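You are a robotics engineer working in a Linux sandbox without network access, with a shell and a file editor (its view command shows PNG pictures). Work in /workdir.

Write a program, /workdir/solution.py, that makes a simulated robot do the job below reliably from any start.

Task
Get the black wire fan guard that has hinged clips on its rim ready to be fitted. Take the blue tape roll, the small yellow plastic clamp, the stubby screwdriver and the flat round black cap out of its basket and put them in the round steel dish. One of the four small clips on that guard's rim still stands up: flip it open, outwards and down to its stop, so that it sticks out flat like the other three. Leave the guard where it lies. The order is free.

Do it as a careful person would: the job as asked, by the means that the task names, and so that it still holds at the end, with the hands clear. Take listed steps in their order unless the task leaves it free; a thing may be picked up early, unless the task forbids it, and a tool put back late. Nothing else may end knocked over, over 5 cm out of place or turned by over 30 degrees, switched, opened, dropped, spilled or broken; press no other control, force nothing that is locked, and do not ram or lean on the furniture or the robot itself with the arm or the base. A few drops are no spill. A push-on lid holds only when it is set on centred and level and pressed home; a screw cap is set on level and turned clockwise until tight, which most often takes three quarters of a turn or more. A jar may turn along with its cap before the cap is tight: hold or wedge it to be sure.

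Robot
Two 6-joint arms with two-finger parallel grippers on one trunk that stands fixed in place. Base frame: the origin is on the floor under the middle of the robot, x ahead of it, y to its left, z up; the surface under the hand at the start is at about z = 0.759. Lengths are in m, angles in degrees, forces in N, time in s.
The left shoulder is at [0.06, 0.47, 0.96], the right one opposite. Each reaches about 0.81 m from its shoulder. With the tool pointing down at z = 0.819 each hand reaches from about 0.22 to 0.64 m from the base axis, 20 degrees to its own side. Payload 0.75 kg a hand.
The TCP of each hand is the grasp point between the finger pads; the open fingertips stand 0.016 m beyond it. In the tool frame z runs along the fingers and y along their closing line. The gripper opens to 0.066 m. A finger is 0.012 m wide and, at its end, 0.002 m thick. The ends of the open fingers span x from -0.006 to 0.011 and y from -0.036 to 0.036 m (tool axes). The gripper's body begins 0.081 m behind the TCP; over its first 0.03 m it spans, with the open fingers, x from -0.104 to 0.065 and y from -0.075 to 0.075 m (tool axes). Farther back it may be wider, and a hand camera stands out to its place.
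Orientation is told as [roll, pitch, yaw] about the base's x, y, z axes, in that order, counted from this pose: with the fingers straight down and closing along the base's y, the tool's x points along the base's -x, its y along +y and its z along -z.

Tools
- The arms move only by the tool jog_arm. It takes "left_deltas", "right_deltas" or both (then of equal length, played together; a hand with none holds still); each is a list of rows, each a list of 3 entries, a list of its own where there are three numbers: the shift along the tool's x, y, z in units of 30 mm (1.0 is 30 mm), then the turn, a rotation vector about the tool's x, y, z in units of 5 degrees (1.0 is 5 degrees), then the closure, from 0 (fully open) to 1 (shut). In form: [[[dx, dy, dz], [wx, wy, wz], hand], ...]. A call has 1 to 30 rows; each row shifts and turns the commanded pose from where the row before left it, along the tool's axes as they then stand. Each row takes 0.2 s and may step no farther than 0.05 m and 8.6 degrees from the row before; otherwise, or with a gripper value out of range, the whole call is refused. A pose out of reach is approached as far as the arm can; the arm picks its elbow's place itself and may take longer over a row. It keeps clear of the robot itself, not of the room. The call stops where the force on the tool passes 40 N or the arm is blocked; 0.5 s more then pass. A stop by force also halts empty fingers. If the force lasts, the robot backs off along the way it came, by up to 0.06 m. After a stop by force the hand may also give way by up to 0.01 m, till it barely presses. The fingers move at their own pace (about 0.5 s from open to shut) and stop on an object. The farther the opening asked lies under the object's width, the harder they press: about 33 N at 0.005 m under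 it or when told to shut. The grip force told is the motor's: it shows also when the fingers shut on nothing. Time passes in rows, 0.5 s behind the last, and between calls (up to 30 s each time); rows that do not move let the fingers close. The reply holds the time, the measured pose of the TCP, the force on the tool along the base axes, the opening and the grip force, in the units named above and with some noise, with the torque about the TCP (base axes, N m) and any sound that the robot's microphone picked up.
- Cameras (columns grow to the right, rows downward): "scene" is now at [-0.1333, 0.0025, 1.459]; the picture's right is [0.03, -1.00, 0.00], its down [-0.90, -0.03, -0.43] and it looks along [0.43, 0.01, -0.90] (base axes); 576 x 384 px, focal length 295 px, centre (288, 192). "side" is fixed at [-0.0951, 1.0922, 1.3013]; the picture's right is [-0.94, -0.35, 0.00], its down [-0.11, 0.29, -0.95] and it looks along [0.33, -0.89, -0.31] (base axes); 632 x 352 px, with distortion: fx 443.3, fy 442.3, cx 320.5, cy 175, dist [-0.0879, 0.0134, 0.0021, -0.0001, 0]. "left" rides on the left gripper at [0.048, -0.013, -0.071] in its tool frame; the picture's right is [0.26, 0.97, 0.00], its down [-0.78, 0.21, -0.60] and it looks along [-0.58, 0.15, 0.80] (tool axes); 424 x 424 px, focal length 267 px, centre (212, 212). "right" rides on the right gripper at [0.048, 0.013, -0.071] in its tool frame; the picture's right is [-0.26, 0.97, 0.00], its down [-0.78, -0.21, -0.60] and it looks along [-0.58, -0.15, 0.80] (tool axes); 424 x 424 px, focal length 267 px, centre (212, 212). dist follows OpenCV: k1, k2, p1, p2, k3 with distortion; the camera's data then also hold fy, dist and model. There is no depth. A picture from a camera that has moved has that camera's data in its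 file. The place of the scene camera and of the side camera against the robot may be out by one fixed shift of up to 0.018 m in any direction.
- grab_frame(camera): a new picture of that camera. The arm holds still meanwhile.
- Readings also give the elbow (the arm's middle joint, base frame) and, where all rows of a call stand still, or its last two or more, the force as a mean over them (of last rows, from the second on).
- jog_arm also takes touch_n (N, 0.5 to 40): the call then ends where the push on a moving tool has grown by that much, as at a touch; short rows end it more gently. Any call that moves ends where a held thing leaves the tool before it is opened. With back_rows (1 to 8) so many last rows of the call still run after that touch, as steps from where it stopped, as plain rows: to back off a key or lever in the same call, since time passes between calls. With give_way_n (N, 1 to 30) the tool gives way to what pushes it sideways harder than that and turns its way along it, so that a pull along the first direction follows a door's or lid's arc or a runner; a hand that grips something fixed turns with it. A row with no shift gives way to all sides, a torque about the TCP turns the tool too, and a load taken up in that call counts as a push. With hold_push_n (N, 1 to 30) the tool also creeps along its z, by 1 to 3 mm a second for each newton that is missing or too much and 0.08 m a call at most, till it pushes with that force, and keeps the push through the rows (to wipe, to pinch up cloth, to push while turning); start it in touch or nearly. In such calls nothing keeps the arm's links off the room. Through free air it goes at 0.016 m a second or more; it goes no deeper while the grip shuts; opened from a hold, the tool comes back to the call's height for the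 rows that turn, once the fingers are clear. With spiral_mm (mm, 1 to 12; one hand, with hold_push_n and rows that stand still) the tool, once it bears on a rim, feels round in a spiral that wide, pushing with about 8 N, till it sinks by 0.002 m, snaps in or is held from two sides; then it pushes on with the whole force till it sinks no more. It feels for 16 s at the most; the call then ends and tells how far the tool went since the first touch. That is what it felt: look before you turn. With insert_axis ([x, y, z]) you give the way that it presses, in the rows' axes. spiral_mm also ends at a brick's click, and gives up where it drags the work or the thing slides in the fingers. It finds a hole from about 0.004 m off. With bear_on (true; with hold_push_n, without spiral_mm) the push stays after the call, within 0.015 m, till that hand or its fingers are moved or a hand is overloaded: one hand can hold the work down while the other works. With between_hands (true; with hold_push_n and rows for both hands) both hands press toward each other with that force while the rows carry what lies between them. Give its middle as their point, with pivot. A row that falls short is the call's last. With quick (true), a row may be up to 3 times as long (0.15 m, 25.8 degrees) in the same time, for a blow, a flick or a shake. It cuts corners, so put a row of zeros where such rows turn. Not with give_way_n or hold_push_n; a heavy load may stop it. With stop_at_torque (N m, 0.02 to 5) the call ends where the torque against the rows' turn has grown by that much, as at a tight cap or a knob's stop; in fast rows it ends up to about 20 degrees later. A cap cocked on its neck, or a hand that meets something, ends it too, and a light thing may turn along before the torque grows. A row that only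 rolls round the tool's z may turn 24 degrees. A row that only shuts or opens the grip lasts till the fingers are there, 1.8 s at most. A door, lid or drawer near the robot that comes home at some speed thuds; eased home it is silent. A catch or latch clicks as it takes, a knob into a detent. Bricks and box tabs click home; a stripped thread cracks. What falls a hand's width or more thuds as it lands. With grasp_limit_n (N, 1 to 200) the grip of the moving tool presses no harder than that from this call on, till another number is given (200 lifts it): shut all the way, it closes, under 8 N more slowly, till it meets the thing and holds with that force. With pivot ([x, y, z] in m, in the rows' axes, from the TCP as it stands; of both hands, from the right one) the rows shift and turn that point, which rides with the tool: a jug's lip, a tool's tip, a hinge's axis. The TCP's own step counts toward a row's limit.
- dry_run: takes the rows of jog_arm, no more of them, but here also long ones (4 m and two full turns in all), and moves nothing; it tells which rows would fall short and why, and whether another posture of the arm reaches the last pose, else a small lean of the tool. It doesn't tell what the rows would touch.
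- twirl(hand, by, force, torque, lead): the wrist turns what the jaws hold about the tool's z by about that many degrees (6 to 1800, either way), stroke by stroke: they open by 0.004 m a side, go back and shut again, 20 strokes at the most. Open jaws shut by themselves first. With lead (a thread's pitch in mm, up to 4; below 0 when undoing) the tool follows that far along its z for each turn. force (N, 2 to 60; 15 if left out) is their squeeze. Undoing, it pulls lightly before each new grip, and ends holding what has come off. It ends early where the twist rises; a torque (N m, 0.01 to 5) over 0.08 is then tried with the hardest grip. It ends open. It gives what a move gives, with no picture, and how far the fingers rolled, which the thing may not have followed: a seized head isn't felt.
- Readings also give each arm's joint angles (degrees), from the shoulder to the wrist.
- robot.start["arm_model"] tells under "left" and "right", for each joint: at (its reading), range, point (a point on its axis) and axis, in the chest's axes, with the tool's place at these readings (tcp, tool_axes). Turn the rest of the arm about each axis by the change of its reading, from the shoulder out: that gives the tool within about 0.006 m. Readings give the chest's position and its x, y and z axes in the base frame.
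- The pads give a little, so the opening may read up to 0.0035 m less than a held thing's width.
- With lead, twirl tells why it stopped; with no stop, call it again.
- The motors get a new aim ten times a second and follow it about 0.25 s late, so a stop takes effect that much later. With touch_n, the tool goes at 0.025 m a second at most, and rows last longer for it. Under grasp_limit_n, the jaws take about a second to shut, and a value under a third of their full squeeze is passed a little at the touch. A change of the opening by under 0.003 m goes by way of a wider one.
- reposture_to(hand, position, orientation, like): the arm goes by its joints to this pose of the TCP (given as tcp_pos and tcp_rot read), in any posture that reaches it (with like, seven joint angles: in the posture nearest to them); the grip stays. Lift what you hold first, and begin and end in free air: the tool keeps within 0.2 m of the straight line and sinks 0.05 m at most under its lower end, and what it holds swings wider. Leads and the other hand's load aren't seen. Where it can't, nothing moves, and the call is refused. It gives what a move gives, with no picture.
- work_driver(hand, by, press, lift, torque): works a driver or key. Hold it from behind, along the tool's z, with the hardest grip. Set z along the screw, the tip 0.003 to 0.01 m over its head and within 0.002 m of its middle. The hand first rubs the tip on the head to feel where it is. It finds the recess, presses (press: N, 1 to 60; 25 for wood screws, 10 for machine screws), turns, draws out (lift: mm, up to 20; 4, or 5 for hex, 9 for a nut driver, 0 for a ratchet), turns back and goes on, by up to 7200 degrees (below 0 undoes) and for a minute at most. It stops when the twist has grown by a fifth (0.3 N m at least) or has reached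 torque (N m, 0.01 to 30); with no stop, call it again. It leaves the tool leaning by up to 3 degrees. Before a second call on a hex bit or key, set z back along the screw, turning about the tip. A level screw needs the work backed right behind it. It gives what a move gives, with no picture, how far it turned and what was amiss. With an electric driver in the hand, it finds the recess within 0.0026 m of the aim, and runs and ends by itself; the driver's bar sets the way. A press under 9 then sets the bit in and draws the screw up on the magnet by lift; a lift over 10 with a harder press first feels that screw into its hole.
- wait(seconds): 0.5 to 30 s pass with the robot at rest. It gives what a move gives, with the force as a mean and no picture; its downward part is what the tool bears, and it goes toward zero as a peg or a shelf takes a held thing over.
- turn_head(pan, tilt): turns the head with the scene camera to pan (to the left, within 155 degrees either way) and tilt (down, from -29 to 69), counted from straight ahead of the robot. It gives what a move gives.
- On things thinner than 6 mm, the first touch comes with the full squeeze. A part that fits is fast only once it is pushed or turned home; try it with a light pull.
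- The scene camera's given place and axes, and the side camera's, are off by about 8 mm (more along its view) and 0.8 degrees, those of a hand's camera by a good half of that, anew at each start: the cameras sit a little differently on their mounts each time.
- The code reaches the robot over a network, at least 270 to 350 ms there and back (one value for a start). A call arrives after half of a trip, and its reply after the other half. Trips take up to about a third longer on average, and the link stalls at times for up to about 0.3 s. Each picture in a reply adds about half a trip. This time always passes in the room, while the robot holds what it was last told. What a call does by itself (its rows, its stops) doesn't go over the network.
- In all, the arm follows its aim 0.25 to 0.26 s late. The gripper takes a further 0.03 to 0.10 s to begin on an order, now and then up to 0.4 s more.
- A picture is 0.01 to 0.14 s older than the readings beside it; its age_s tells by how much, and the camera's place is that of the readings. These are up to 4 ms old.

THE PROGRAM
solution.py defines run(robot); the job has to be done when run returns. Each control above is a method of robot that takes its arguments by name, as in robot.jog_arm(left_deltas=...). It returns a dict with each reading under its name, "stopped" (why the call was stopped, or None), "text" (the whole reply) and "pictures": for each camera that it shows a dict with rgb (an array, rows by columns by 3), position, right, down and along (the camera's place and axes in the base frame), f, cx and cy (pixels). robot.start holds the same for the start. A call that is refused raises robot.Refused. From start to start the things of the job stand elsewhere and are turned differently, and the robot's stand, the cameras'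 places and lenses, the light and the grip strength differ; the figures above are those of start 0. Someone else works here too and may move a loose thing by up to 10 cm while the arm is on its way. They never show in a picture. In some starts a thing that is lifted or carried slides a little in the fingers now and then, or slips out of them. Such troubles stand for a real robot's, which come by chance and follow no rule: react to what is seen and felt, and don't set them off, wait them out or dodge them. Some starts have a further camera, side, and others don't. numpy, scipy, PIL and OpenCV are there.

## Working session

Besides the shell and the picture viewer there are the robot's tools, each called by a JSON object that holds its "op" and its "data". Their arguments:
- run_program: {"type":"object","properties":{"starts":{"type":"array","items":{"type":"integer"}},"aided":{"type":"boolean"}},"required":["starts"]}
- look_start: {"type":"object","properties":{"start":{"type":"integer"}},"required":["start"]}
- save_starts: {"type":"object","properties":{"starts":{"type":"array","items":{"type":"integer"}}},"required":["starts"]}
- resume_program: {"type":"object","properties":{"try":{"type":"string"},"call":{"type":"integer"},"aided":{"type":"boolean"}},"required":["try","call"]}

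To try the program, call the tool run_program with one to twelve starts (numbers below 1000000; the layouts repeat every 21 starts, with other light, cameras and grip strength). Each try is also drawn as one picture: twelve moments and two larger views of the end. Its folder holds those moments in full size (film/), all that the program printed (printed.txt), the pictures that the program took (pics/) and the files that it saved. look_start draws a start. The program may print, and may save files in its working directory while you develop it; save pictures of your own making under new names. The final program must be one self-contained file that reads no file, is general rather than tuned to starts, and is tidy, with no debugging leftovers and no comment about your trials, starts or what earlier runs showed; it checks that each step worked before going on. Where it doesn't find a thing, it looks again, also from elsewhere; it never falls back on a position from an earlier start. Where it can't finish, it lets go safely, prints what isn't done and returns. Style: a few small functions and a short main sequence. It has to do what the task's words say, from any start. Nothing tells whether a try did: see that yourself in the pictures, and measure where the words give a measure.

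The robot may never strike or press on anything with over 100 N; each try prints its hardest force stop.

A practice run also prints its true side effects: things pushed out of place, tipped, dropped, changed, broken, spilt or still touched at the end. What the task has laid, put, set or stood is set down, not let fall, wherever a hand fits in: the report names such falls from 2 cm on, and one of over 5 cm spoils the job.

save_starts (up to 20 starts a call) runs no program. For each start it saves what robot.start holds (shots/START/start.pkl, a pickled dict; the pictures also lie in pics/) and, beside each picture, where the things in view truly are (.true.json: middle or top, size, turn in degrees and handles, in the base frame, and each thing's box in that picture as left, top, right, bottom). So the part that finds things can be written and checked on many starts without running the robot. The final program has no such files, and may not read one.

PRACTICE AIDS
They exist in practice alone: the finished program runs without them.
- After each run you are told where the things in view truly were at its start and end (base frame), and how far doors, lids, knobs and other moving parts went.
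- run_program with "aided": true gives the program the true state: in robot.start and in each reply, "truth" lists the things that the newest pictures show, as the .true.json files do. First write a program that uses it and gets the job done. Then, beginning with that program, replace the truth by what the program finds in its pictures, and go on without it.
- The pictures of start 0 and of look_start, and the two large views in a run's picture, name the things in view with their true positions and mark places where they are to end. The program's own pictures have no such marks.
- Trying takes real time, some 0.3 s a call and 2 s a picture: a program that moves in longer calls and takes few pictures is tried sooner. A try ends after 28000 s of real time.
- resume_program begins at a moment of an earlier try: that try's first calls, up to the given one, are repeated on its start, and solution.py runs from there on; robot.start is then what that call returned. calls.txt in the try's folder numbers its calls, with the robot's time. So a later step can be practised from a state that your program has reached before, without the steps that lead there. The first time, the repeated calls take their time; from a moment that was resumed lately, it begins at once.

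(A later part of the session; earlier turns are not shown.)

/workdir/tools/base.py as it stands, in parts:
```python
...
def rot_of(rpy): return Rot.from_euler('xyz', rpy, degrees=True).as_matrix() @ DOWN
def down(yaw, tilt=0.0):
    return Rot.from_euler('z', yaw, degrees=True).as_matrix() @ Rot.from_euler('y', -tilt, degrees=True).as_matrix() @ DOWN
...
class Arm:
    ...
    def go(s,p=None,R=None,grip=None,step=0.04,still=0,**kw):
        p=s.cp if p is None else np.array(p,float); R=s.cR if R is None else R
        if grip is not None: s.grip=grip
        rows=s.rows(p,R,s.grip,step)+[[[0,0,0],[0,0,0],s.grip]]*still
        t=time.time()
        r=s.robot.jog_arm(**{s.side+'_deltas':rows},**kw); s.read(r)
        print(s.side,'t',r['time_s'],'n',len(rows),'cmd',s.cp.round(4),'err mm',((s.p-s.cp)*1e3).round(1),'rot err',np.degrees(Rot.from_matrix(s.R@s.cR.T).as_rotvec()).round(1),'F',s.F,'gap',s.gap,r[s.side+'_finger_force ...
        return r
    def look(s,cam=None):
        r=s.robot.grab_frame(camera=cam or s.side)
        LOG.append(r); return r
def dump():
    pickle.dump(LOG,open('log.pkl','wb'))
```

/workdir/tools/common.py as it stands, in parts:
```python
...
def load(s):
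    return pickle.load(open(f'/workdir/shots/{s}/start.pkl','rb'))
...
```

View /tmp/m.png

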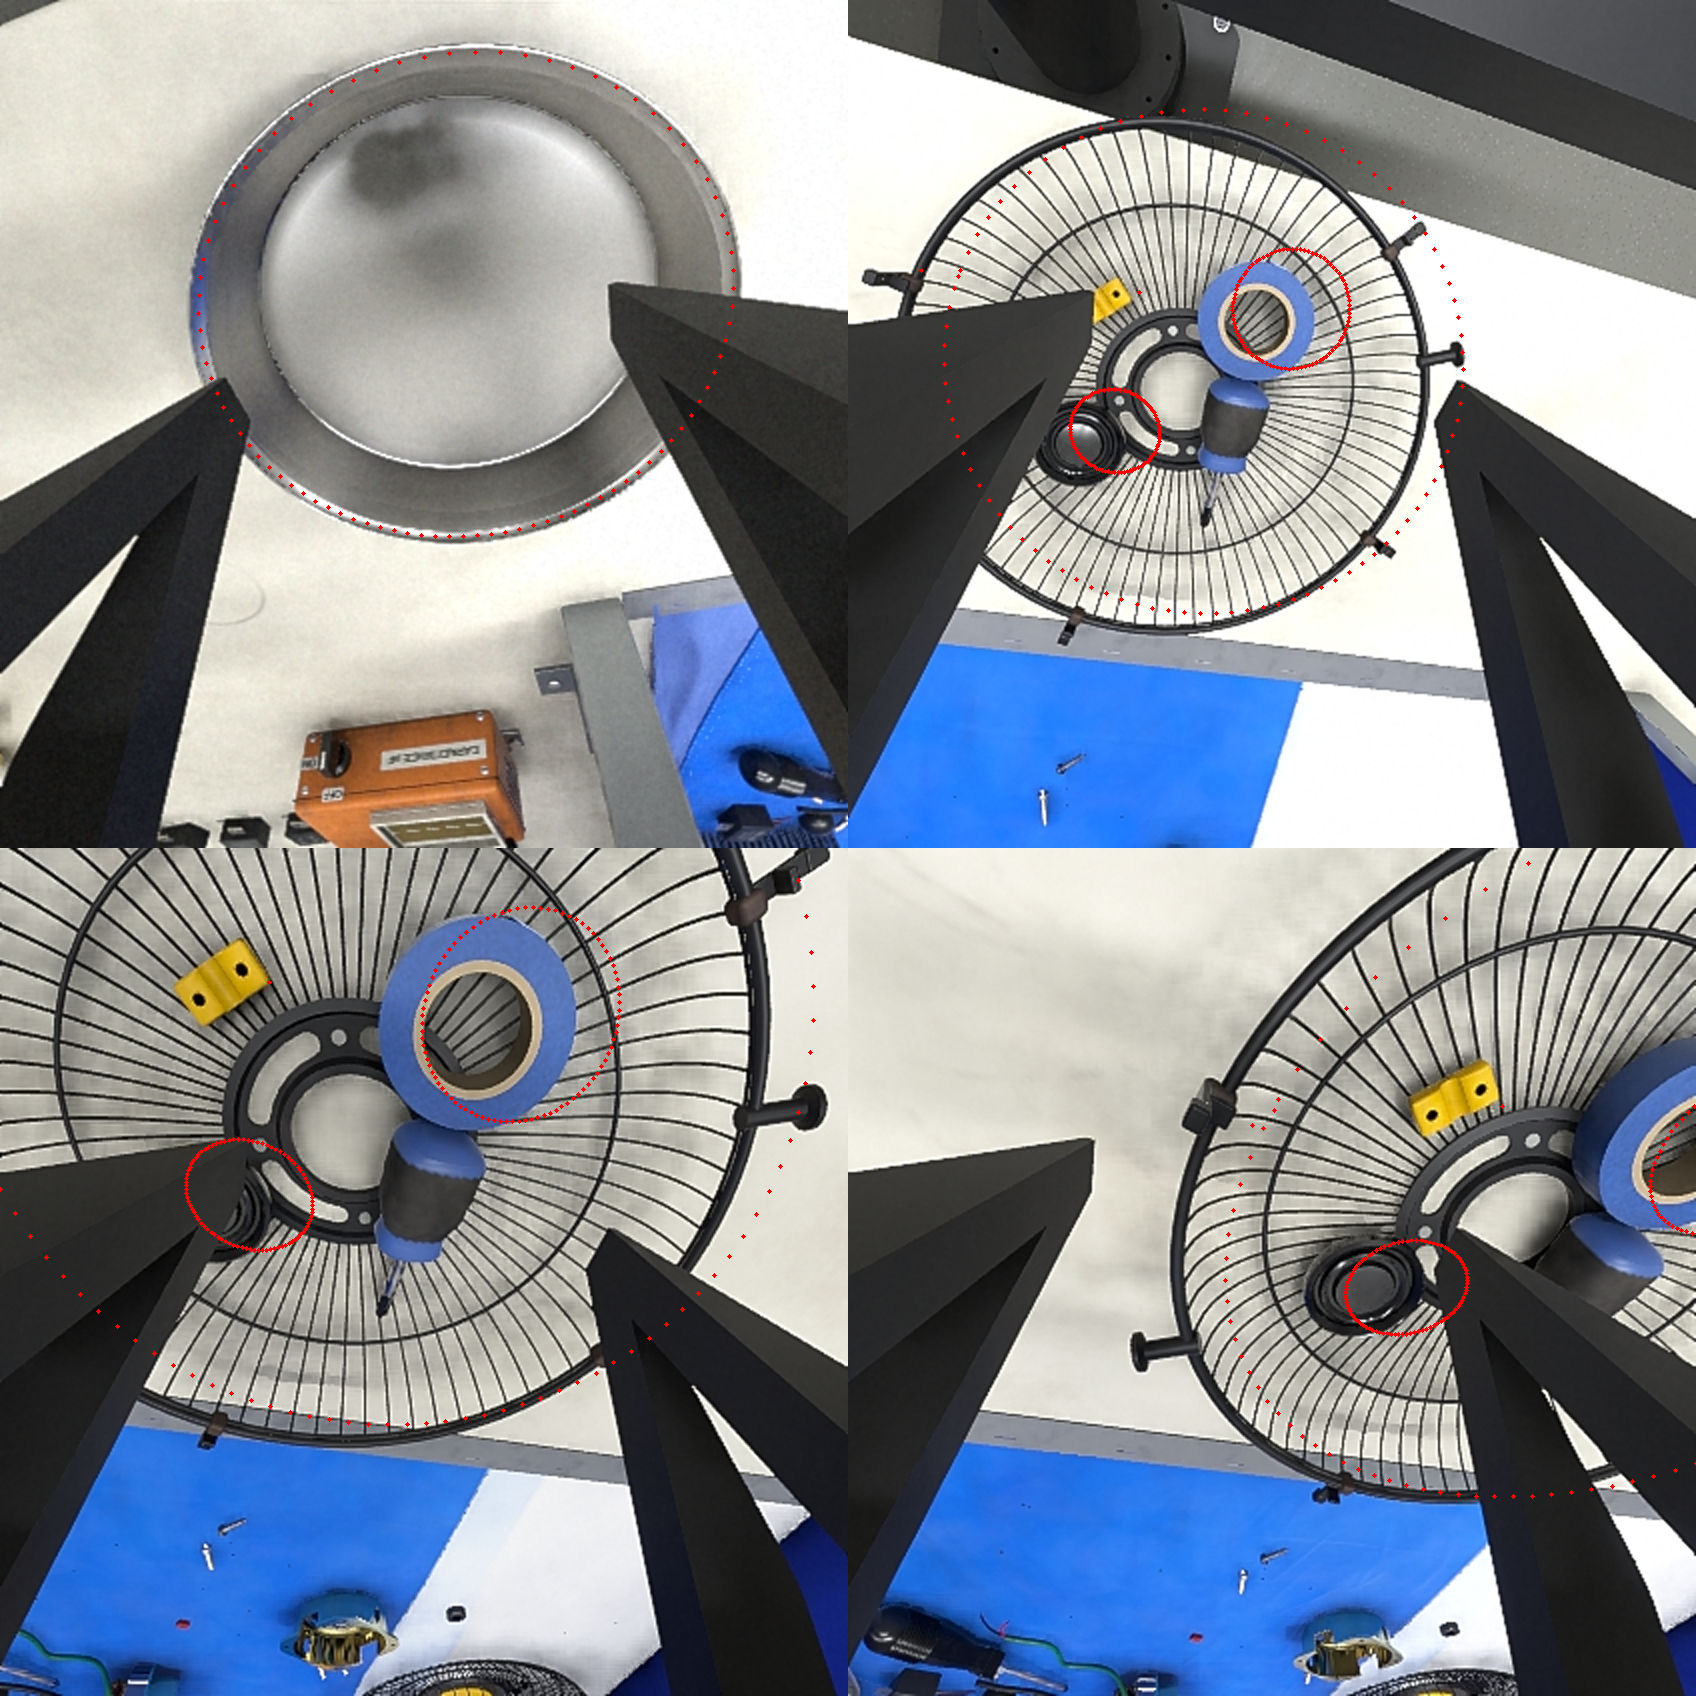

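View /tmp/z.png

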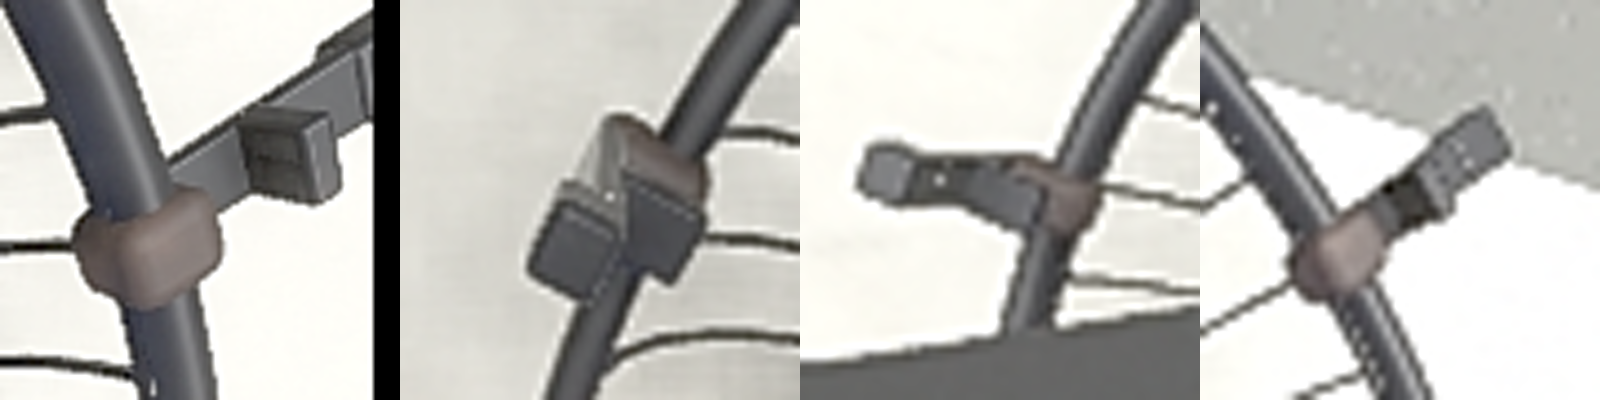

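```bash
cd /workdir; sed -i 's/r=s.robot.grab_frame(camera=cam or s.side)/r=s.robot.grab_frame(camera=cam or s.side); r["state"]=s.r; r["cmd"]=(s.cp,s.cR)/; s/s.read(r)$/s.read(r); MOV.append((s.side,s.cp,s.cR,r))/; s/^LOG=\[\]/LOG=[]; MOV=[]/' tools/base.py
sed -i "s/pickle.dump(LOG,open('log.pkl','wb'))/pickle.dump(LOG,open('log.pkl','wb')); pickle.dump(MOV,open('mov.pkl','wb'))/" tools/base.py
sed -i 's/s.read(robot.start); MOV.*/s.read(robot.start)/' tools/base.py; grep -n "MOV" tools/base.py
cat tools/base.py > solution.py; cat >> solution.py <<'E'
def run(robot):
    pickle.dump(robot.start,open('start.pkl','wb'))
    T={t['name']:t for t in robot.start['truth']}
    g=np.array(T['rear fan guard']['centre']); d=np.array(T['steel parts dish']['centre'])
    L=Arm(robot,'left'); R=Arm(robot,'right')
    rng=np.random.default_rng(1)
    if g[1]>0: A,B,sg=L,R,1
    else: A,B,sg=R,L,-1
    B.go([0.28,-0.42*sg,1.0],down(0,0))
    for k in range(26):
        yaw=rng.uniform(-110,50)*sg; tilt=rng.uniform(-20,5)
        Rm=down(yaw,tilt); z=rng.uniform(0.86,0.96)
        # aim the camera axis near the hub
        ax=Rm@np.array([-0.42,0,0.9]); off=Rm@np.array([0.048,0,-0.071])
        s=(z+off[2]-0.77)/-ax[2]
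        p=np.array([g[0],g[1],0.77])-ax*s-off+np.r_[rng.uniform(-.03,.03,2),0]
        A.go(p,Rm,still=2); A.look()
    # small steps
    A.go([g[0]-0.04,g[1],0.90],down(-20*sg,-10),still=2); A.look()
    for ax in (2,1,0):
        for st in [-4,-4,-4,-4,4,4,4,4,4]:
            p=A.cp.copy(); p[ax]+=st*1e-3; A.go(p,still=1); A.look()
    for gr in (0.25,0.5,0.75,1.0,0.0):
        A.go(grip=gr,still=3); A.look()
    dump()
E
```

```text
8:LOG=[]; MOV=[]
30:        r=s.robot.jog_arm(**{s.side+'_deltas':rows},**kw); s.read(r); MOV.append((s.side,s.cp,s.cR,r))
37:    pickle.dump(LOG,open('log.pkl','wb')); pickle.dump(MOV,open('mov.pkl','wb'))
```

{"op": "run_program", "data": {"starts": [0,1,6], "aided": true}}

```text
start 0: the program ran to its end; ended at 141 s after 119 calls; force stops 0; side effects: none; picture: runs/004_start0/film.png
truly, at the start (base frame, m): base cap middle [0.4, 0.18, 0.768], turned -90.0 degrees; steel parts dish middle [0.338, -0.155, 0.78], turned -89.0 degrees; plain yoke clamp middle [0.32, 0.18, 0.767], turned -45.0 degrees; insulating tape middle [0.31, 0.26, 0.773], turned -90.0 degrees; stubby screwdriver middle [0.39, 0.26, 0.779], turned 0.0 degrees; left front guard clip middle [0.327, 0.099, 0.815], turned to 0.0 degrees (shut 0.0, open 90.0); right back guard clip middle [0.418, 0.361, 0.797], turned to 90.0 degrees (shut 0.0, open 90.0); left back guard clip middle [0.25, 0.322, 0.797], turned to 90.0 degrees (shut 0.0, open 90.0); right front guard clip middle [0.499, 0.195, 0.797], turned to 90.0 degrees (shut 0.0, open 90.0); rear fan guard middle [0.36, 0.23, 0.784], turned 0.0 degrees; meter switch middle [0.616, -0.31, 0.782], turned to 0.0 degrees (shut 0.0, open 90.0)
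truly, at the end (base frame, m): base cap middle [0.4, 0.18, 0.768], turned -90.0 degrees; steel parts dish middle [0.338, -0.155, 0.78], turned -89.0 degrees; plain yoke clamp middle [0.32, 0.18, 0.767], turned -45.0 degrees; insulating tape middle [0.31, 0.26, 0.773], turned -90.0 degrees; stubby screwdriver middle [0.39, 0.26, 0.779], turned 0.0 degrees; left front guard clip middle [0.327, 0.099, 0.815], turned to 0.0 degrees (shut 0.0, open 90.0); rear fan guard middle [0.36, 0.23, 0.784], turned 0.0 degrees; left back guard clip middle [0.25, 0.322, 0.797], turned to 90.0 degrees (shut 0.0, open 90.0); right back guard clip middle [0.418, 0.361, 0.797], turned to 90.0 degrees (shut 0.0, open 90.0); right front guard clip middle [0.499, 0.195, 0.797], turned to 90.0 degrees (shut 0.0, open 90.0); long self-tapping screw middle [0.629, 0.21, 0.763], turned -154.0 degrees; motor screw middle [0.669, 0.197, 0.763], turned 93.0 degrees; fan propeller middle [0.582, -0.601, 0.778], turned -90.0 degrees; meter switch middle [0.616, -0.31, 0.782], turned to 0.0 degrees (shut 0.0, open 90.0); front end shield middle [0.74, 0.301, 0.772], turned -38.0 degrees
truly, parts that move: left front guard clip turns from 0 (shut) to 90 (open) degrees: 0 at the start, 0 to 0 on the way, 0 at the end; right back guard clip turns from 0 (shut) to 90 (open) degrees: 90 at the start, 90 to 90 on the way, 90 at the end; left back guard clip turns from 0 (shut) to 90 (open) degrees: 90 at the start, 90 to 90 on the way, 90 at the end; right front guard clip turns from 0 (shut) to 90 (open) degrees: 90 at the start, 90 to 90 on the way, 90 at the end; meter switch turns from 0 (shut) to 90 (open) degrees: 0 at the start, 0 to 0 on the way, 0 at the end
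3 -0.1] F [ 3.4 -4.4  3.6] gap 0.066 0.0 None [] 1.1
left t 107.7 n 2 cmd [0.32  0.222 0.904] err mm [ 1.6 -1.  -2.1] rot err [ 0.7  0.2 -0.1] F [ 6.7 -7.2  2.1] gap 0.066 0.1 None [] 1.1
left t 109.3 n 2 cmd [0.32  0.226 0.904] err mm [ 1.  -1.2 -4.6] rot err [ 0.9  0.5 -0. ] F [ 8.6 -9.2  0.5] gap 0.066 0.0 None [] 1.1
left t 111.0 n 2 cmd [0.32  0.23  0.904] err mm [ 0.7 -0.8 -6.9] rot err [ 1.1  0.9 -0. ] F [ 11.5 -10.1  -1.4] gap 0.066 0.1 None [] 1.0
left t 112.8 n 2 cmd [0.32  0.234 0.904] err mm [ 0.1 -1.2 -8. ] rot err [ 1.2  1.  -0. ] F [ 12.1 -11.6  -2.1] gap 0.066 0.0 None [] 0.9
left t 114.5 n 2 cmd [0.316 0.234 0.904] err mm [ 2.2  0.5 -8.1] rot err [ 1.2  1.  -0. ] F [ 12.7 -10.4  -2.5] gap 0.066 0.1 None [] 1.0
left t 116.2 n 2 cmd [0.312 0.234 0.904] err mm [ 2.9  1.  -7.6] rot err [ 1.1  0.9 -0. ] F [ 13.9 -11.1  -2.1] gap 0.066 0.0 None [] 0.9
left t 117.9 n 2 cmd [0.308 0.234 0.904] err mm [ 2.5  1.  -8.3] rot err [ 1.2  0.8 -0.1] F [ 12.5 -10.3  -2. ] gap 0.066 0.0 None [] 1.0
left t 119.7 n 2 cmd [0.304 0.234 0.904] err mm [ 3.   0.6 -8.3] rot err [ 1.3  0.8 -0.1] F [ 12.3 -10.8  -2.4] gap 0.066 0.0 None [] 0.9
left t 121.4 n 2 cmd [0.308 0.234 0.904] err mm [-1.1  0.8 -8.2] rot err [ 1.3  0.8 -0.1] F [ 2.  -2.1 -6.6] gap 0.066 0.1 None [] 0.9
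left t 123.1 n 2 cmd [0.312 0.234 0.904] err mm [-1.6  0.6 -5.7] rot err [ 0.9  0.5 -0. ] F [-4.2  3.2 -6.6] gap 0.066 0.0 None [] 0.9
left t 124.8 n 2 cmd [0.316 0.234 0.904] err mm [-1.5  0.8 -3.5] rot err [0.6 0.2 0. ] F [-7.5  5.3 -4. ] gap 0.066 0.2 None [] 1.0
left t 126.5 n 2 cmd [0.32  0.234 0.904] err mm [-0.8  0.2 -0.2] rot err [ 0.2 -0.2 -0.1] F [-9.3  7.1 -2.4] gap 0.066 0.0 None [] 1.0
left t 128.3 n 2 cmd [0.324 0.234 0.904] err mm [-0.8 -0.5  1.8] rot err [ 0.1 -0.3 -0. ] F [-11.2   8.4  -1.3] gap 0.066 0.0 None [] 1.0
left t 130.7 n 4 cmd [0.324 0.234 0.904] err mm [0.1 0.  1.8] rot err [ 0.  -0.4 -0. ] F [-7.5  5.6  1.2] gap 0.0499 0.0 None [] 1.0
left t 133.0 n 4 cmd [0.324 0.234 0.904] err mm [ 0.5 -0.2  1.8] rot err [-0.  -0.4 -0. ] F [-7.9  6.1  0.7] gap 0.033 0.2 None [] 0.8
left t 135.2 n 4 cmd [0.324 0.234 0.904] err mm [ 0.6 -0.2  1.7] rot err [-0.  -0.4  0.1] F [-1.2  0.6  2.7] gap 0.0161 0.0 None [] 0.8
left t 137.9 n 4 cmd [0.324 0.234 0.904] err mm [ 0.6 -0.1  1.7] rot err [-0.  -0.4  0.1] F [-3.3  1.7  0.8] gap 0.0 25.6 None [] 1.0
left t 140.5 n 4 cmd [0.324 0.234 0.904] err mm [ 0.7 -0.1  1.6] rot err [-0.  -0.4  0.1] F [-2.   1.3  1.4] gap 0.0655 0.2 None [] 1.0

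start 1: the program ran to its end; ended at 141 s after 119 calls; force stops 0; side effects: none; picture: runs/004_start1/film.png
truly, at the start (base frame, m): base cap middle [0.45, 0.13, 0.768], turned -90.0 degrees; steel parts dish middle [0.38, -0.127, 0.78], turned 98.0 degrees; plain yoke clamp middle [0.37, 0.13, 0.767], turned -45.0 degrees; insulating tape middle [0.36, 0.21, 0.773], turned -90.0 degrees; stubby screwdriver middle [0.44, 0.21, 0.779], turned 0.0 degrees; left front guard clip middle [0.377, 0.049, 0.815], turned to 0.0 degrees (shut 0.0, open 90.0); right back guard clip middle [0.468, 0.311, 0.797], turned to 90.0 degrees (shut 0.0, open 90.0); left back guard clip middle [0.3, 0.272, 0.797], turned to 90.0 degrees (shut 0.0, open 90.0); rear fan guard middle [0.41, 0.18, 0.784], turned 0.0 degrees; right front guard clip middle [0.549, 0.145, 0.797], turned to 90.0 degrees (shut 0.0, open 90.0); worn bearing middle [0.777, 0.342, 0.763], turned -90.0 degrees; front end shield middle [0.79, 0.251, 0.772], turned -38.0 degrees
truly, at the end (base frame, m): base cap middle [0.45, 0.13, 0.768], turned -90.0 degrees; steel parts dish middle [0.38, -0.127, 0.78], turned 98.0 degrees; plain yoke clamp middle [0.37, 0.13, 0.767], turned -45.0 degrees; insulating tape middle [0.36, 0.21, 0.773], turned -90.0 degrees; stubby screwdriver middle [0.44, 0.21, 0.779], turned 0.0 degrees; left front guard clip middle [0.377, 0.049, 0.815], turned to 0.0 degrees (shut 0.0, open 90.0); rear fan guard middle [0.41, 0.18, 0.784], turned 0.0 degrees; left back guard clip middle [0.3, 0.272, 0.797], turned to 90.0 degrees (shut 0.0, open 90.0); right back guard clip middle [0.468, 0.311, 0.797], turned to 90.0 degrees (shut 0.0, open 90.0); right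 front guard clip middle [0.549, 0.145, 0.797], turned to 90.0 degrees (shut 0.0, open 90.0); long self-tapping screw middle [0.679, 0.16, 0.763], turned -154.0 degrees; motor screw middle [0.719, 0.147, 0.763], turned 93.0 degrees; front end shield middle [0.79, 0.251, 0.772], turned -38.0 degrees; meter switch middle [0.666, -0.36, 0.782], turned to 0.0 degrees (shut 0.0, open 90.0)
truly, parts that move: left front guard clip turns from 0 (shut) to 90 (open) degrees: 0 at the start, 0 to 0 on the way, 0 at the end; right back guard clip turns from 0 (shut) to 90 (open) degrees: 90 at the start, 90 to 90 on the way, 90 at the end; left back guard clip turns from 0 (shut) to 90 (open) degrees: 90 at the start, 90 to 90 on the way, 90 at the end; right front guard clip turns from 0 (shut) to 90 (open) degrees: 90 at the start, 90 to 90 on the way, 90 at the end; meter switch turns from 0 (shut) to 90 (open) degrees: 0 at the start, 0 to 0 on the way, 0 at the end
59 0.1 None [] 0.8
left t 106.9 n 2 cmd [0.37  0.172 0.904] err mm [ 1.4 -1.  -3.3] rot err [ 0.5  0.2 -0.3] F [  9.1 -10.7   1.2] gap 0.0659 0.0 None [] 0.9
left t 108.6 n 2 cmd [0.37  0.176 0.904] err mm [ 1.3 -0.7 -6.8] rot err [ 0.7  0.6 -0.3] F [ 11.9 -11.2   0.4] gap 0.0659 0.0 None [] 1.0
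left t 110.4 n 2 cmd [0.37  0.18  0.904] err mm [ 0.6 -1.  -9.5] rot err [ 1.   0.9 -0.2] F [ 14.4 -13.2  -0.9] gap 0.0659 0.0 None [] 1.1
left t 112.1 n 2 cmd [0.37  0.184 0.904] err mm [  0.1  -0.4 -11.5] rot err [ 1.1  1.1 -0.2] F [ 15.6 -14.8  -2.4] gap 0.0659 0.1 None [] 1.0
left t 113.8 n 2 cmd [0.366 0.184 0.904] err mm [  2.2   1.2 -11.2] rot err [ 1.1  1.1 -0.1] F [ 16.4 -12.8  -1.8] gap 0.0659 0.0 None [] 0.8
left t 115.4 n 2 cmd [0.362 0.184 0.904] err mm [  2.    1.7 -10.7] rot err [ 1.1  1.  -0.3] F [ 15.4 -13.3  -2.9] gap 0.0659 0.0 None [] 0.8
left t 117.1 n 2 cmd [0.358 0.184 0.904] err mm [  1.9   1.5 -11.3] rot err [ 1.2  1.  -0.3] F [ 16.  -12.9  -2.8] gap 0.0659 0.1 None [] 0.9
left t 118.9 n 2 cmd [0.354 0.184 0.904] err mm [  2.4   1.4 -10.7] rot err [ 1.2  1.  -0.3] F [ 15.  -13.2  -1.9] gap 0.0659 0.1 None [] 0.9
left t 120.5 n 2 cmd [0.358 0.184 0.904] err mm [ -1.3   1.9 -10.4] rot err [ 1.2  1.  -0.2] F [-2.7  0.5 -6.9] gap 0.0659 0.0 None [] 0.9
left t 122.2 n 2 cmd [0.362 0.184 0.904] err mm [-1.5  1.  -6.7] rot err [ 0.7  0.6 -0.3] F [-8.4  5.4 -6.4] gap 0.0659 0.1 None [] 1.0
left t 124.0 n 2 cmd [0.366 0.184 0.904] err mm [-1.2  0.1 -2.6] rot err [ 0.4  0.2 -0.3] F [-9.6  8.  -3.3] gap 0.0659 0.1 None [] 0.9
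left t 125.7 n 2 cmd [0.37  0.184 0.904] err mm [-0.6  0.6  0.4] rot err [ 0.  -0.2 -0.1] F [-12.3   9.9  -3.1] gap 0.0659 0.1 None [] 1.0
left t 127.5 n 2 cmd [0.374 0.184 0.904] err mm [-0.5  0.4  1.9] rot err [-0.1 -0.3 -0.2] F [-13.6  10.2  -1.6] gap 0.0659 0.0 None [] 0.6
left t 129.7 n 4 cmd [0.374 0.184 0.904] err mm [0.8 0.1 2.2] rot err [ 0.1 -0.3 -0.2] F [-2.8  1.7  3.2] gap 0.05 0.0 None [] 0.9
left t 132.2 n 4 cmd [0.374 0.184 0.904] err mm [0.9 0.  2.1] rot err [-0.  -0.3 -0.2] F [-6.7  4.7  0.3] gap 0.033 0.0 None [] 1.0
left t 134.6 n 4 cmd [0.374 0.184 0.904] err mm [ 1.4 -0.3  1.3] rot err [-0.1 -0.5 -0.2] F [ 3.7 -2.2  3.8] gap 0.016 0.0 None [] 0.9
left t 136.8 n 4 cmd [0.374 0.184 0.904] err mm [ 1.1 -0.1  1.3] rot err [-0.  -0.4 -0.1] F [-7.2  5.7 -1. ] gap 0.0 26.0 None [] 0.9
left t 140.3 n 4 cmd [0.374 0.184 0.904] err mm [1.1 0.  1.4] rot err [-0.  -0.3 -0.1] F [-2.5  1.3 -2.8] gap 0.0659 0.0 None [] 1.3

start 6: the program ran to its end; ended at 138 s after 119 calls; force stops 0; side effects: none; picture: runs/004_start6/film.png
truly, at the start (base frame, m): base cap middle [0.4, -0.12, 0.768], turned -90.0 degrees; steel parts dish middle [0.401, -0.419, 0.78], turned 49.0 degrees; plain yoke clamp middle [0.32, -0.12, 0.767], turned -45.0 degrees; insulating tape middle [0.31, -0.04, 0.773], turned -90.0 degrees; stubby screwdriver middle [0.39, -0.04, 0.779], turned 0.0 degrees; left front guard clip middle [0.327, -0.201, 0.815], turned to 0.0 degrees (shut 0.0, open 90.0); right back guard clip middle [0.418, 0.061, 0.797], turned to 90.0 degrees (shut 0.0, open 90.0); left back guard clip middle [0.25, 0.022, 0.797], turned to 90.0 degrees (shut 0.0, open 90.0); rear fan guard middle [0.36, -0.07, 0.784], turned 0.0 degrees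; long self-tapping screw middle [0.629, -0.091, 0.763], turned -154.0 degrees; motor screw middle [0.669, -0.103, 0.763], turned 93.0 degrees; worn bearing middle [0.727, 0.092, 0.763], turned -90.0 degrees; front end shield middle [0.74, 0.001, 0.772], turned -38.0 degrees
truly, at the end (base frame, m): base cap middle [0.4, -0.12, 0.768], turned -90.0 degrees; steel parts dish middle [0.401, -0.419, 0.78], turned 49.0 degrees; plain yoke clamp middle [0.32, -0.12, 0.767], turned -45.0 degrees; insulating tape middle [0.31, -0.04, 0.773], turned -90.0 degrees; stubby screwdriver middle [0.39, -0.04, 0.779], turned 0.0 degrees; left front guard clip middle [0.327, -0.201, 0.815], turned to 0.0 degrees (shut 0.0, open 90.0); rear fan guard middle [0.36, -0.07, 0.784], turned 0.0 degrees; left back guard clip middle [0.25, 0.022, 0.797], turned to 90.0 degrees (shut 0.0, open 90.0); right back guard clip middle [0.418, 0.061, 0.797], turned to 90.0 degrees (shut 0.0, open 90.0); right front guard clip middle [0.499, -0.105, 0.797], turned to 90.0 degrees (shut 0.0, open 90.0); long self-tapping screw middle [0.629, -0.091, 0.763], turned -154.0 degrees; motor screw middle [0.669, -0.103, 0.763], turned 93.0 degrees; front end shield middle [0.74, 0.001, 0.772], turned -38.0 degrees
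truly, parts that move: left front guard clip turns from 0 (shut) to 90 (open) degrees: 0 at the start, 0 to 0 on the way, 0 at the end; right back guard clip turns from 0 (shut) to 90 (open) degrees: 90 at the start, 90 to 90 on the way, 90 at the end; left back guard clip turns from 0 (shut) to 90 (open) degrees: 90 at the start, 90 to 90 on the way, 90 at the end; right front guard clip turns from 0 (shut) to 90 (open) degrees: 90 at the start, 90 to 90 on the way, 90 at the end
78  0.904] err mm [ 1.3 -5.2 -6.5] rot err [-0.3  0.4  1. ] F [ -7.2 -11.3  -4.2] gap 0.0659 0.0 None [] 0.9
right t 107.0 n 2 cmd [ 0.32  -0.074  0.904] err mm [ 2.  -4.7 -0.8] rot err [0.2 0.1 1. ] F [-10.6 -16.8  -2.9] gap 0.0659 0.0 None [] 1.2
right t 108.7 n 2 cmd [ 0.32  -0.07   0.904] err mm [ 1.6 -5.5  0.6] rot err [ 0.3 -0.1  1. ] F [-11.8 -17.5  -2.6] gap 0.0659 0.0 None [] 0.9
right t 110.3 n 2 cmd [ 0.32  -0.066  0.904] err mm [ 1.5 -5.   1.2] rot err [ 0.3 -0.1  1.1] F [-12.  -18.4  -2.6] gap 0.0659 0.0 None [] 1.0
right t 112.0 n 2 cmd [ 0.316 -0.066  0.904] err mm [ 2.4 -3.7 -0.4] rot err [ 0.1 -0.1  1.1] F [6.4 6.8 3.6] gap 0.0659 0.0 None [] 0.8
right t 113.7 n 2 cmd [ 0.312 -0.066  0.904] err mm [ 2.7 -4.8 -4.4] rot err [-0.3  0.2  1.1] F [ 8.6 11.   2.7] gap 0.0659 0.1 None [] 0.8
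right t 115.4 n 2 cmd [ 0.308 -0.066  0.904] err mm [ 2.  -4.1 -7.6] rot err [-0.6  0.4  1.1] F [ 9.8 12.4  2.7] gap 0.0659 0.1 None [] 0.9
right t 117.0 n 2 cmd [ 0.304 -0.066  0.904] err mm [  1.7  -5.2 -12.1] rot err [-1.   0.7  1.1] F [13.1 16.1  0.1] gap 0.0659 0.1 None [] 0.8
right t 118.7 n 2 cmd [ 0.308 -0.066  0.904] err mm [ -2.3  -5.3 -11.9] rot err [-1.   0.7  1. ] F [-4.2 -4.9 -6.2] gap 0.0659 0.1 None [] 1.0
right t 120.4 n 2 cmd [ 0.312 -0.066  0.904] err mm [-2.1 -5.7 -8.4] rot err [-0.6  0.6  1. ] F [-6.9 -9.4 -5.4] gap 0.0659 0.0 None [] 0.8
right t 122.0 n 2 cmd [ 0.316 -0.066  0.904] err mm [-2.1 -4.3 -4.2] rot err [-0.2  0.2  0.9] F [-10.  -12.4  -4.8] gap 0.0659 0.0 None [] 0.9
right t 123.8 n 2 cmd [ 0.32  -0.066  0.904] err mm [-2.3 -3.5 -0.2] rot err [0.2 0.1 1. ] F [-12.  -16.5  -2.1] gap 0.0659 0.0 None [] 1.2
right t 125.4 n 2 cmd [ 0.324 -0.066  0.904] err mm [-1.5 -3.2  0.1] rot err [ 0.3 -0.1  0.9] F [-13.1 -18.   -2.3] gap 0.0659 0.0 None [] 1.1
right t 127.7 n 4 cmd [ 0.324 -0.066  0.904] err mm [-0.6 -3.1  0.2] rot err [ 0.4 -0.   0.8] F [-7.5 -9.6  0.7] gap 0.0499 0.2 None [] 1.4
right t 129.9 n 4 cmd [ 0.324 -0.066  0.904] err mm [ 0.  -3.3  0. ] rot err [ 0.4 -0.   0.8] F [-7.1 -9.7  0.3] gap 0.033 0.0 None [] 0.9
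right t 132.2 n 4 cmd [ 0.324 -0.066  0.904] err mm [ 0.7 -4.   0.2] rot err [ 0.3 -0.1  0.9] F [-2.3 -2.8  2.8] gap 0.016 0.0 None [] 0.8
right t 134.4 n 4 cmd [ 0.324 -0.066  0.904] err mm [ 0.7 -3.8  0.1] rot err [ 0.3 -0.1  0.9] F [-5.1 -5.1  1.5] gap 0.0 18.1 None [] 0.8
right t 136.9 n 4 cmd [ 0.324 -0.066  0.904] err mm [ 0.6 -3.5  0. ] rot err [ 0.3 -0.1  0.8] F [-4.3 -6.   0.4] gap 0.0659 0.1 None [] 0.9
```

```bash
cd /workdir; cat > tools/kin.py <<'E'
import numpy as np
from scipy.spatial.transform import Rotation as Rot
class Kin:
    def __init__(s,start,side):
        m=start['arm_model'][side]; k=[0,1,3,4,5,6]
        base=np.array(start['chest position'])
        s.at=np.radians(m['at'])[k]; s.pt=np.array(m['point'])[k]+base; s.ax=np.array(m['axis'])[k]
        s.ax/=np.linalg.norm(s.ax,axis=1)[:,None]
        s.tcp=np.array(m['tcp'])+base; s.R0=Rot.from_matrix(np.array(m['tool_axes']).T).as_matrix()
    def fk(s,q):
        R=np.eye(3); t=np.zeros(3); A=[];P=[]
        for a,p,d in zip(s.ax,s.pt,q-s.at):
            A.append(R@a);P.append(R@p+t)
            Rj=Rot.from_rotvec(a*d).as_matrix(); t=t+R@(p-Rj@p); R=R@Rj
        tcp=R@s.tcp+t; A=np.array(A);P=np.array(P)
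        return tcp,R@s.R0,np.vstack([np.cross(A,tcp-P).T,A.T])
    def ik(s,p,R,q):
        q=q.copy()
        for _ in range(30):
            pp,RR,J=s.fk(q); e=np.r_[p-pp,Rot.from_matrix(R@RR.T).as_rotvec()]
            if np.abs(e).max()<1e-6: break
            q+=np.linalg.solve(J.T@J+1e-6*np.eye(6),J.T@e)
        return q
E
cat > /tmp/a.py <<'E'
import sys; sys.path.insert(0,'tools')
from kin import *; from base import rot_of
import pickle
np.set_printoptions(precision=2,suppress=True,linewidth=160,sign=' ')
for s,side in ((0,'left'),(6,'right')):
    st=pickle.load(open(f'runs/004_start{s}/start.pkl','rb')); M=pickle.load(open(f'runs/004_start{s}/mov.pkl','rb'))
    K=Kin(st,side); qp=K.at
    for i,(sd,cp,cR,r) in enumerate(M):
        if sd!=side: continue
        q=np.radians(r[side+'_joint angles'])[[0,1,3,4,5,6]]
        p=np.array(r[side+'_tcp_pos']);R=rot_of(r[side+'_tcp_rot'])
        qr=K.ik(p,R,q); qc=K.ik(cp,cR,q)
        if i<14 or (27<i<46 and s==0): print(np.degrees(qr).round(0),'moved',np.degrees(qr-qp).round(1),'lag',np.degrees(qr-qc),'fkerr',np.linalg.norm(K.fk(q)[0]-p).round(4))
        qp=qr
    print()
E
python3 /tmp/a.py
```

```text
[ 39.  10. 114.  -1.  52.  12.] moved [ 20.6  16.3  26.4  -1.2 -47.4  -6.4] lag [-0.24 -0.7  -0.44 -0.29  0.55  0.33] fkerr 0.0006
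[ 41.   8. 113.  -0.  60.  -0.] moved [  2.6  -1.1  -0.7   0.7   7.3 -12.1] lag [-0.11  1.56  0.17 -0.49  0.16  0.51] fkerr 0.0004
[  39.   15.  103.    5.   66.   47.] moved [ -2.1   6.8 -10.6   5.3   6.6  47.4] lag [ 0.33 -0.44  0.22 -0.62 -0.13  0.04] fkerr 0.0006
[ 41.  20.  95.   1.  81.   4.] moved [  2.    5.   -7.6  -3.8  15.  -43.1] lag [-0.25 -0.29  0.19 -0.14 -0.15  0.3 ] fkerr 0.0002
[ 30.  18.  98.   8.  75.  37.] moved [-10.8  -1.9   3.1   7.2  -5.9  33.2] lag [ 0.29  1.82 -0.53 -0.43  0.22  0.04] fkerr 0.0006
[  37.    9.  115.    5.   62.   41.] moved [  7.   -9.1  16.7  -3.3 -13.1   3.6] lag [-0.09  1.81 -0.81 -0.12  0.35  0.01] fkerr 0.0006
[ 35.  21.  90.   2.  86.   8.] moved [ -1.9  11.4 -25.1  -2.7  24.  -33.2] lag [ 0.08 -0.48  0.24 -0.11 -0.25  0.22] fkerr 0.0003
[ 33.  19.  98.  18.  73.  63.] moved [ -2.2  -1.7   7.9  15.9 -13.4  55.5] lag [ 0.06  1.7  -0.38 -0.59  0.31  0.06] fkerr 0.0003
[ 43.  -1. 121.  -1.  61.  37.] moved [ 10.1 -20.2  23.5 -19.2 -12.3 -26.4] lag [-0.11  1.56 -0.37 -0.15  0.16  0.26] fkerr 0.0002
[  39.    1.  113.    1.   72.   10.] moved [ -4.5   2.8  -8.3   2.   11.9 -26.5] lag [ 0.11 -0.49  0.29 -0.36 -0.28  0.5 ] fkerr 0.0002
[  42.   13.  108.    0.   59.   41.] moved [  3.1  11.9  -4.6  -0.8 -13.5  30.9] lag [-0.26 -0.47  0.18 -0.12  0.48 -0.23] fkerr 0.0006
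[ 27.   7. 105.   1.  69. -71.] moved [ -15.2   -5.8   -3.4    1.    10.1 -111.9] lag [ 0.29  1.49  0.07 -0.21  0.2   0.3 ] fkerr 0.0002
[ 40.  20.  90.  -9.  87. -25.] moved [ 12.8  12.9 -14.4 -10.1  17.9  45.9] lag [-0.05 -0.28  0.22 -0.16 -0.15 -0.09] fkerr 0.0005
[  41.   14.  106.    4.   71.   19.] moved [-0.  -0.1  0.5  0.  -0.8  0. ] lag [ 0.1   1.5  -0.66 -0.18  0.38 -0.39] fkerr 0.0006
[  41.   14.  106.    4.   70.   19.] moved [-0.1 -0.   0.4 -0.  -0.7  0.3] lag [ 0.03  1.11 -0.57 -0.22  0.39 -0.02] fkerr 0.0007
[  41.   14.  106.    3.   69.   19.] moved [ 0.1 -0.   0.3 -0.1 -0.8  0.1] lag [ 0.08  0.71 -0.63 -0.3   0.33  0.09] fkerr 0.0002
[  41.   14.  107.    3.   68.   19.] moved [ 0.   0.   0.5 -0.  -0.7  0.1] lag [ 0.11  0.33 -0.39 -0.35  0.28  0.24] fkerr 0.0001
[  41.   14.  107.    3.   69.   19.] moved [-0.  -0.   0.   0.   0.3 -0. ] lag [ 0.09  0.71 -0.08 -0.33 -0.1   0.17] fkerr 0.0001
[  41.   14.  107.    4.   69.   19.] moved [-0.1 -0.1  0.   0.1  0.5 -0.1] lag [ 0.02  1.04  0.26 -0.26 -0.25  0.03] fkerr 0.0007
[  41.   14.  107.    3.   70.   19.] moved [ 0.  -0.  -0.4 -0.1  0.8  0.1] lag [ 0.07  1.37  0.24 -0.3  -0.12  0.07] fkerr 0.0004
[  41.   14.  106.    3.   71.   19.] moved [-0.  -0.1 -0.5  0.   0.6 -0. ] lag [ 0.03  1.66  0.1  -0.27 -0.18  0.  ] fkerr 0.0005
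[  41.   14.  106.    3.   71.   19.] moved [ 0.  -0.3 -0.1 -0.1  0.7 -0. ] lag [ 0.05  1.71  0.3  -0.31 -0.2  -0.08] fkerr 0.0004
[  41.   14.  105.    3.   72.   20.] moved [ 0.2  0.  -0.8 -0.   0.2  0.5] lag [-0.17  1.3   0.14 -0.39 -0.13 -0.04] fkerr 0.0008
[  41.   14.  105.    3.   72.   20.] moved [ 0.4 -0.1 -0.6 -0.   0.1  0.5] lag [-0.17  0.78  0.2  -0.47 -0.17  0.01] fkerr 0.0003
[  42.   14.  104.    3.   72.   20.] moved [ 0.5  0.  -0.6  0.   0.2  0.4] lag [-0.13  0.34  0.23 -0.53 -0.17 -0.01] fkerr 0.0003
[  42.   14.  103.    4.   72.   21.] moved [ 0.4  0.  -0.8  0.1  0.3  0.4] lag [-0.17 -0.08  0.09 -0.5  -0.05 -0.01] fkerr 0.0005
[  42.   14.  103.    4.   72.   21.] moved [ 0.  0. -0. -0.  0.  0.] lag [ 0.26  0.39 -0.62 -0.43  0.17  0.41] fkerr 0.0001
[  42.   14.  104.    3.   72.   20.] moved [-0.5  0.   0.5 -0.1  0.1 -0.5] lag [ 0.16  0.85 -0.76 -0.42  0.47  0.28] fkerr 0.0004
[  41.   14.  104.    3.   72.   20.] moved [-0.4 -0.   0.6  0.  -0.2 -0.3] lag [ 0.21  1.27 -0.77 -0.34  0.47  0.38] fkerr 0.0005
[  41.   14.  105.    3.   72.   20.] moved [-0.5 -0.1  0.6 -0.  -0.1 -0.5] lag [ 0.18  1.65 -0.77 -0.3   0.5   0.31] fkerr 0.0004
[  41.   13.  106.    3.   72.   19.] moved [-0.4 -0.2  0.6  0.  -0.2 -0.4] lag [ 0.26  1.84 -0.76 -0.23  0.49  0.35] fkerr 0.0006

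[52. 26. 90. -2. 61. 25.] moved [ 15.8  39.3  -7.   -1.8 -35.5 -11.2] lag [-0.51 -0.32  0.67 -0.08  0.19 -0.16] fkerr 0.0001
[52. 22. 94. -1. 65. 10.] moved [ -0.1  -4.5   4.5   1.3   3.5 -15. ] lag [ 0.04  2.1  -0.45 -0.43 -0.37  0.4 ] fkerr 0.0004
[ 51.  33.  74.   6.  76.  60.] moved [ -0.6  11.3 -19.9   6.3  11.4  49.8] lag [ 0.16 -0.04 -0.   -0.26  0.18 -0.34] fkerr 0.0002
[ 52.  39.  64.   4.  93.  15.] moved [  0.9   5.9 -10.4  -1.6  17.2 -45. ] lag [-0.08 -0.24  0.41 -0.13 -0.29  0.33] fkerr 0.0009
[ 50.  45.  50.  11.  92.  59.] moved [ -2.3   6.6 -14.4   7.2  -1.   44.6] lag [ 0.09  0.16 -0.39 -0.01  0.85 -0.12] fkerr 0.0006
[ 57.  37.  71.   6.  77.  61.] moved [  7.2  -8.1  21.7  -5.3 -15.7   2. ] lag [-0.09  1.89  0.24 -0.04 -0.01 -0.18] fkerr 0.0008
[  50.   47.   45.    7.  104.   23.] moved [ -6.9   9.6 -26.5   0.6  27.5 -37.8] lag [ 0.22 -0.97  1.71 -0.16 -0.79  0.21] fkerr 0.0001
[ 44.  31.  78.  19.  77.  75.] moved [ -6.  -15.5  33.1  12.5 -27.2  51.9] lag [ 0.21  2.24 -0.87 -0.35  0.82  0.06] fkerr 0.0003
[61. 27. 81. -1. 73. 55.] moved [ 17.4  -4.2   3.5 -20.3  -4.4 -20.6] lag [-0.14  2.03 -0.52 -0.2   0.33  0.23] fkerr 0.0007
[ 57.  29.  73.   3.  85.  29.] moved [ -4.1   1.4  -8.2   4.5  12.  -26.2] lag [ 0.29 -0.39  0.46 -0.23 -0.2   0.48] fkerr 0.0009
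[ 53.  29.  83.   0.  68.  52.] moved [ -4.1   0.3   9.7  -3.1 -16.3  23.6] lag [ 0.01 -0.2  -0.56 -0.13  0.54 -0.27] fkerr 0.0004
[ 44.  25.  81.   1.  76. -53.] moved [  -9.1   -4.2   -2.     0.8    7.8 -105.2] lag [ 0.09  2.07  0.16 -0.09  0.09  0.14] fkerr 0.0002
[ 54.  62.  17.  -5. 121. -15.] moved [ 10.2  37.1 -64.   -5.9  44.9  38.2] lag [-0.33 -2.35  5.08 -0.34 -2.63 -1.48] fkerr 0.0003
```

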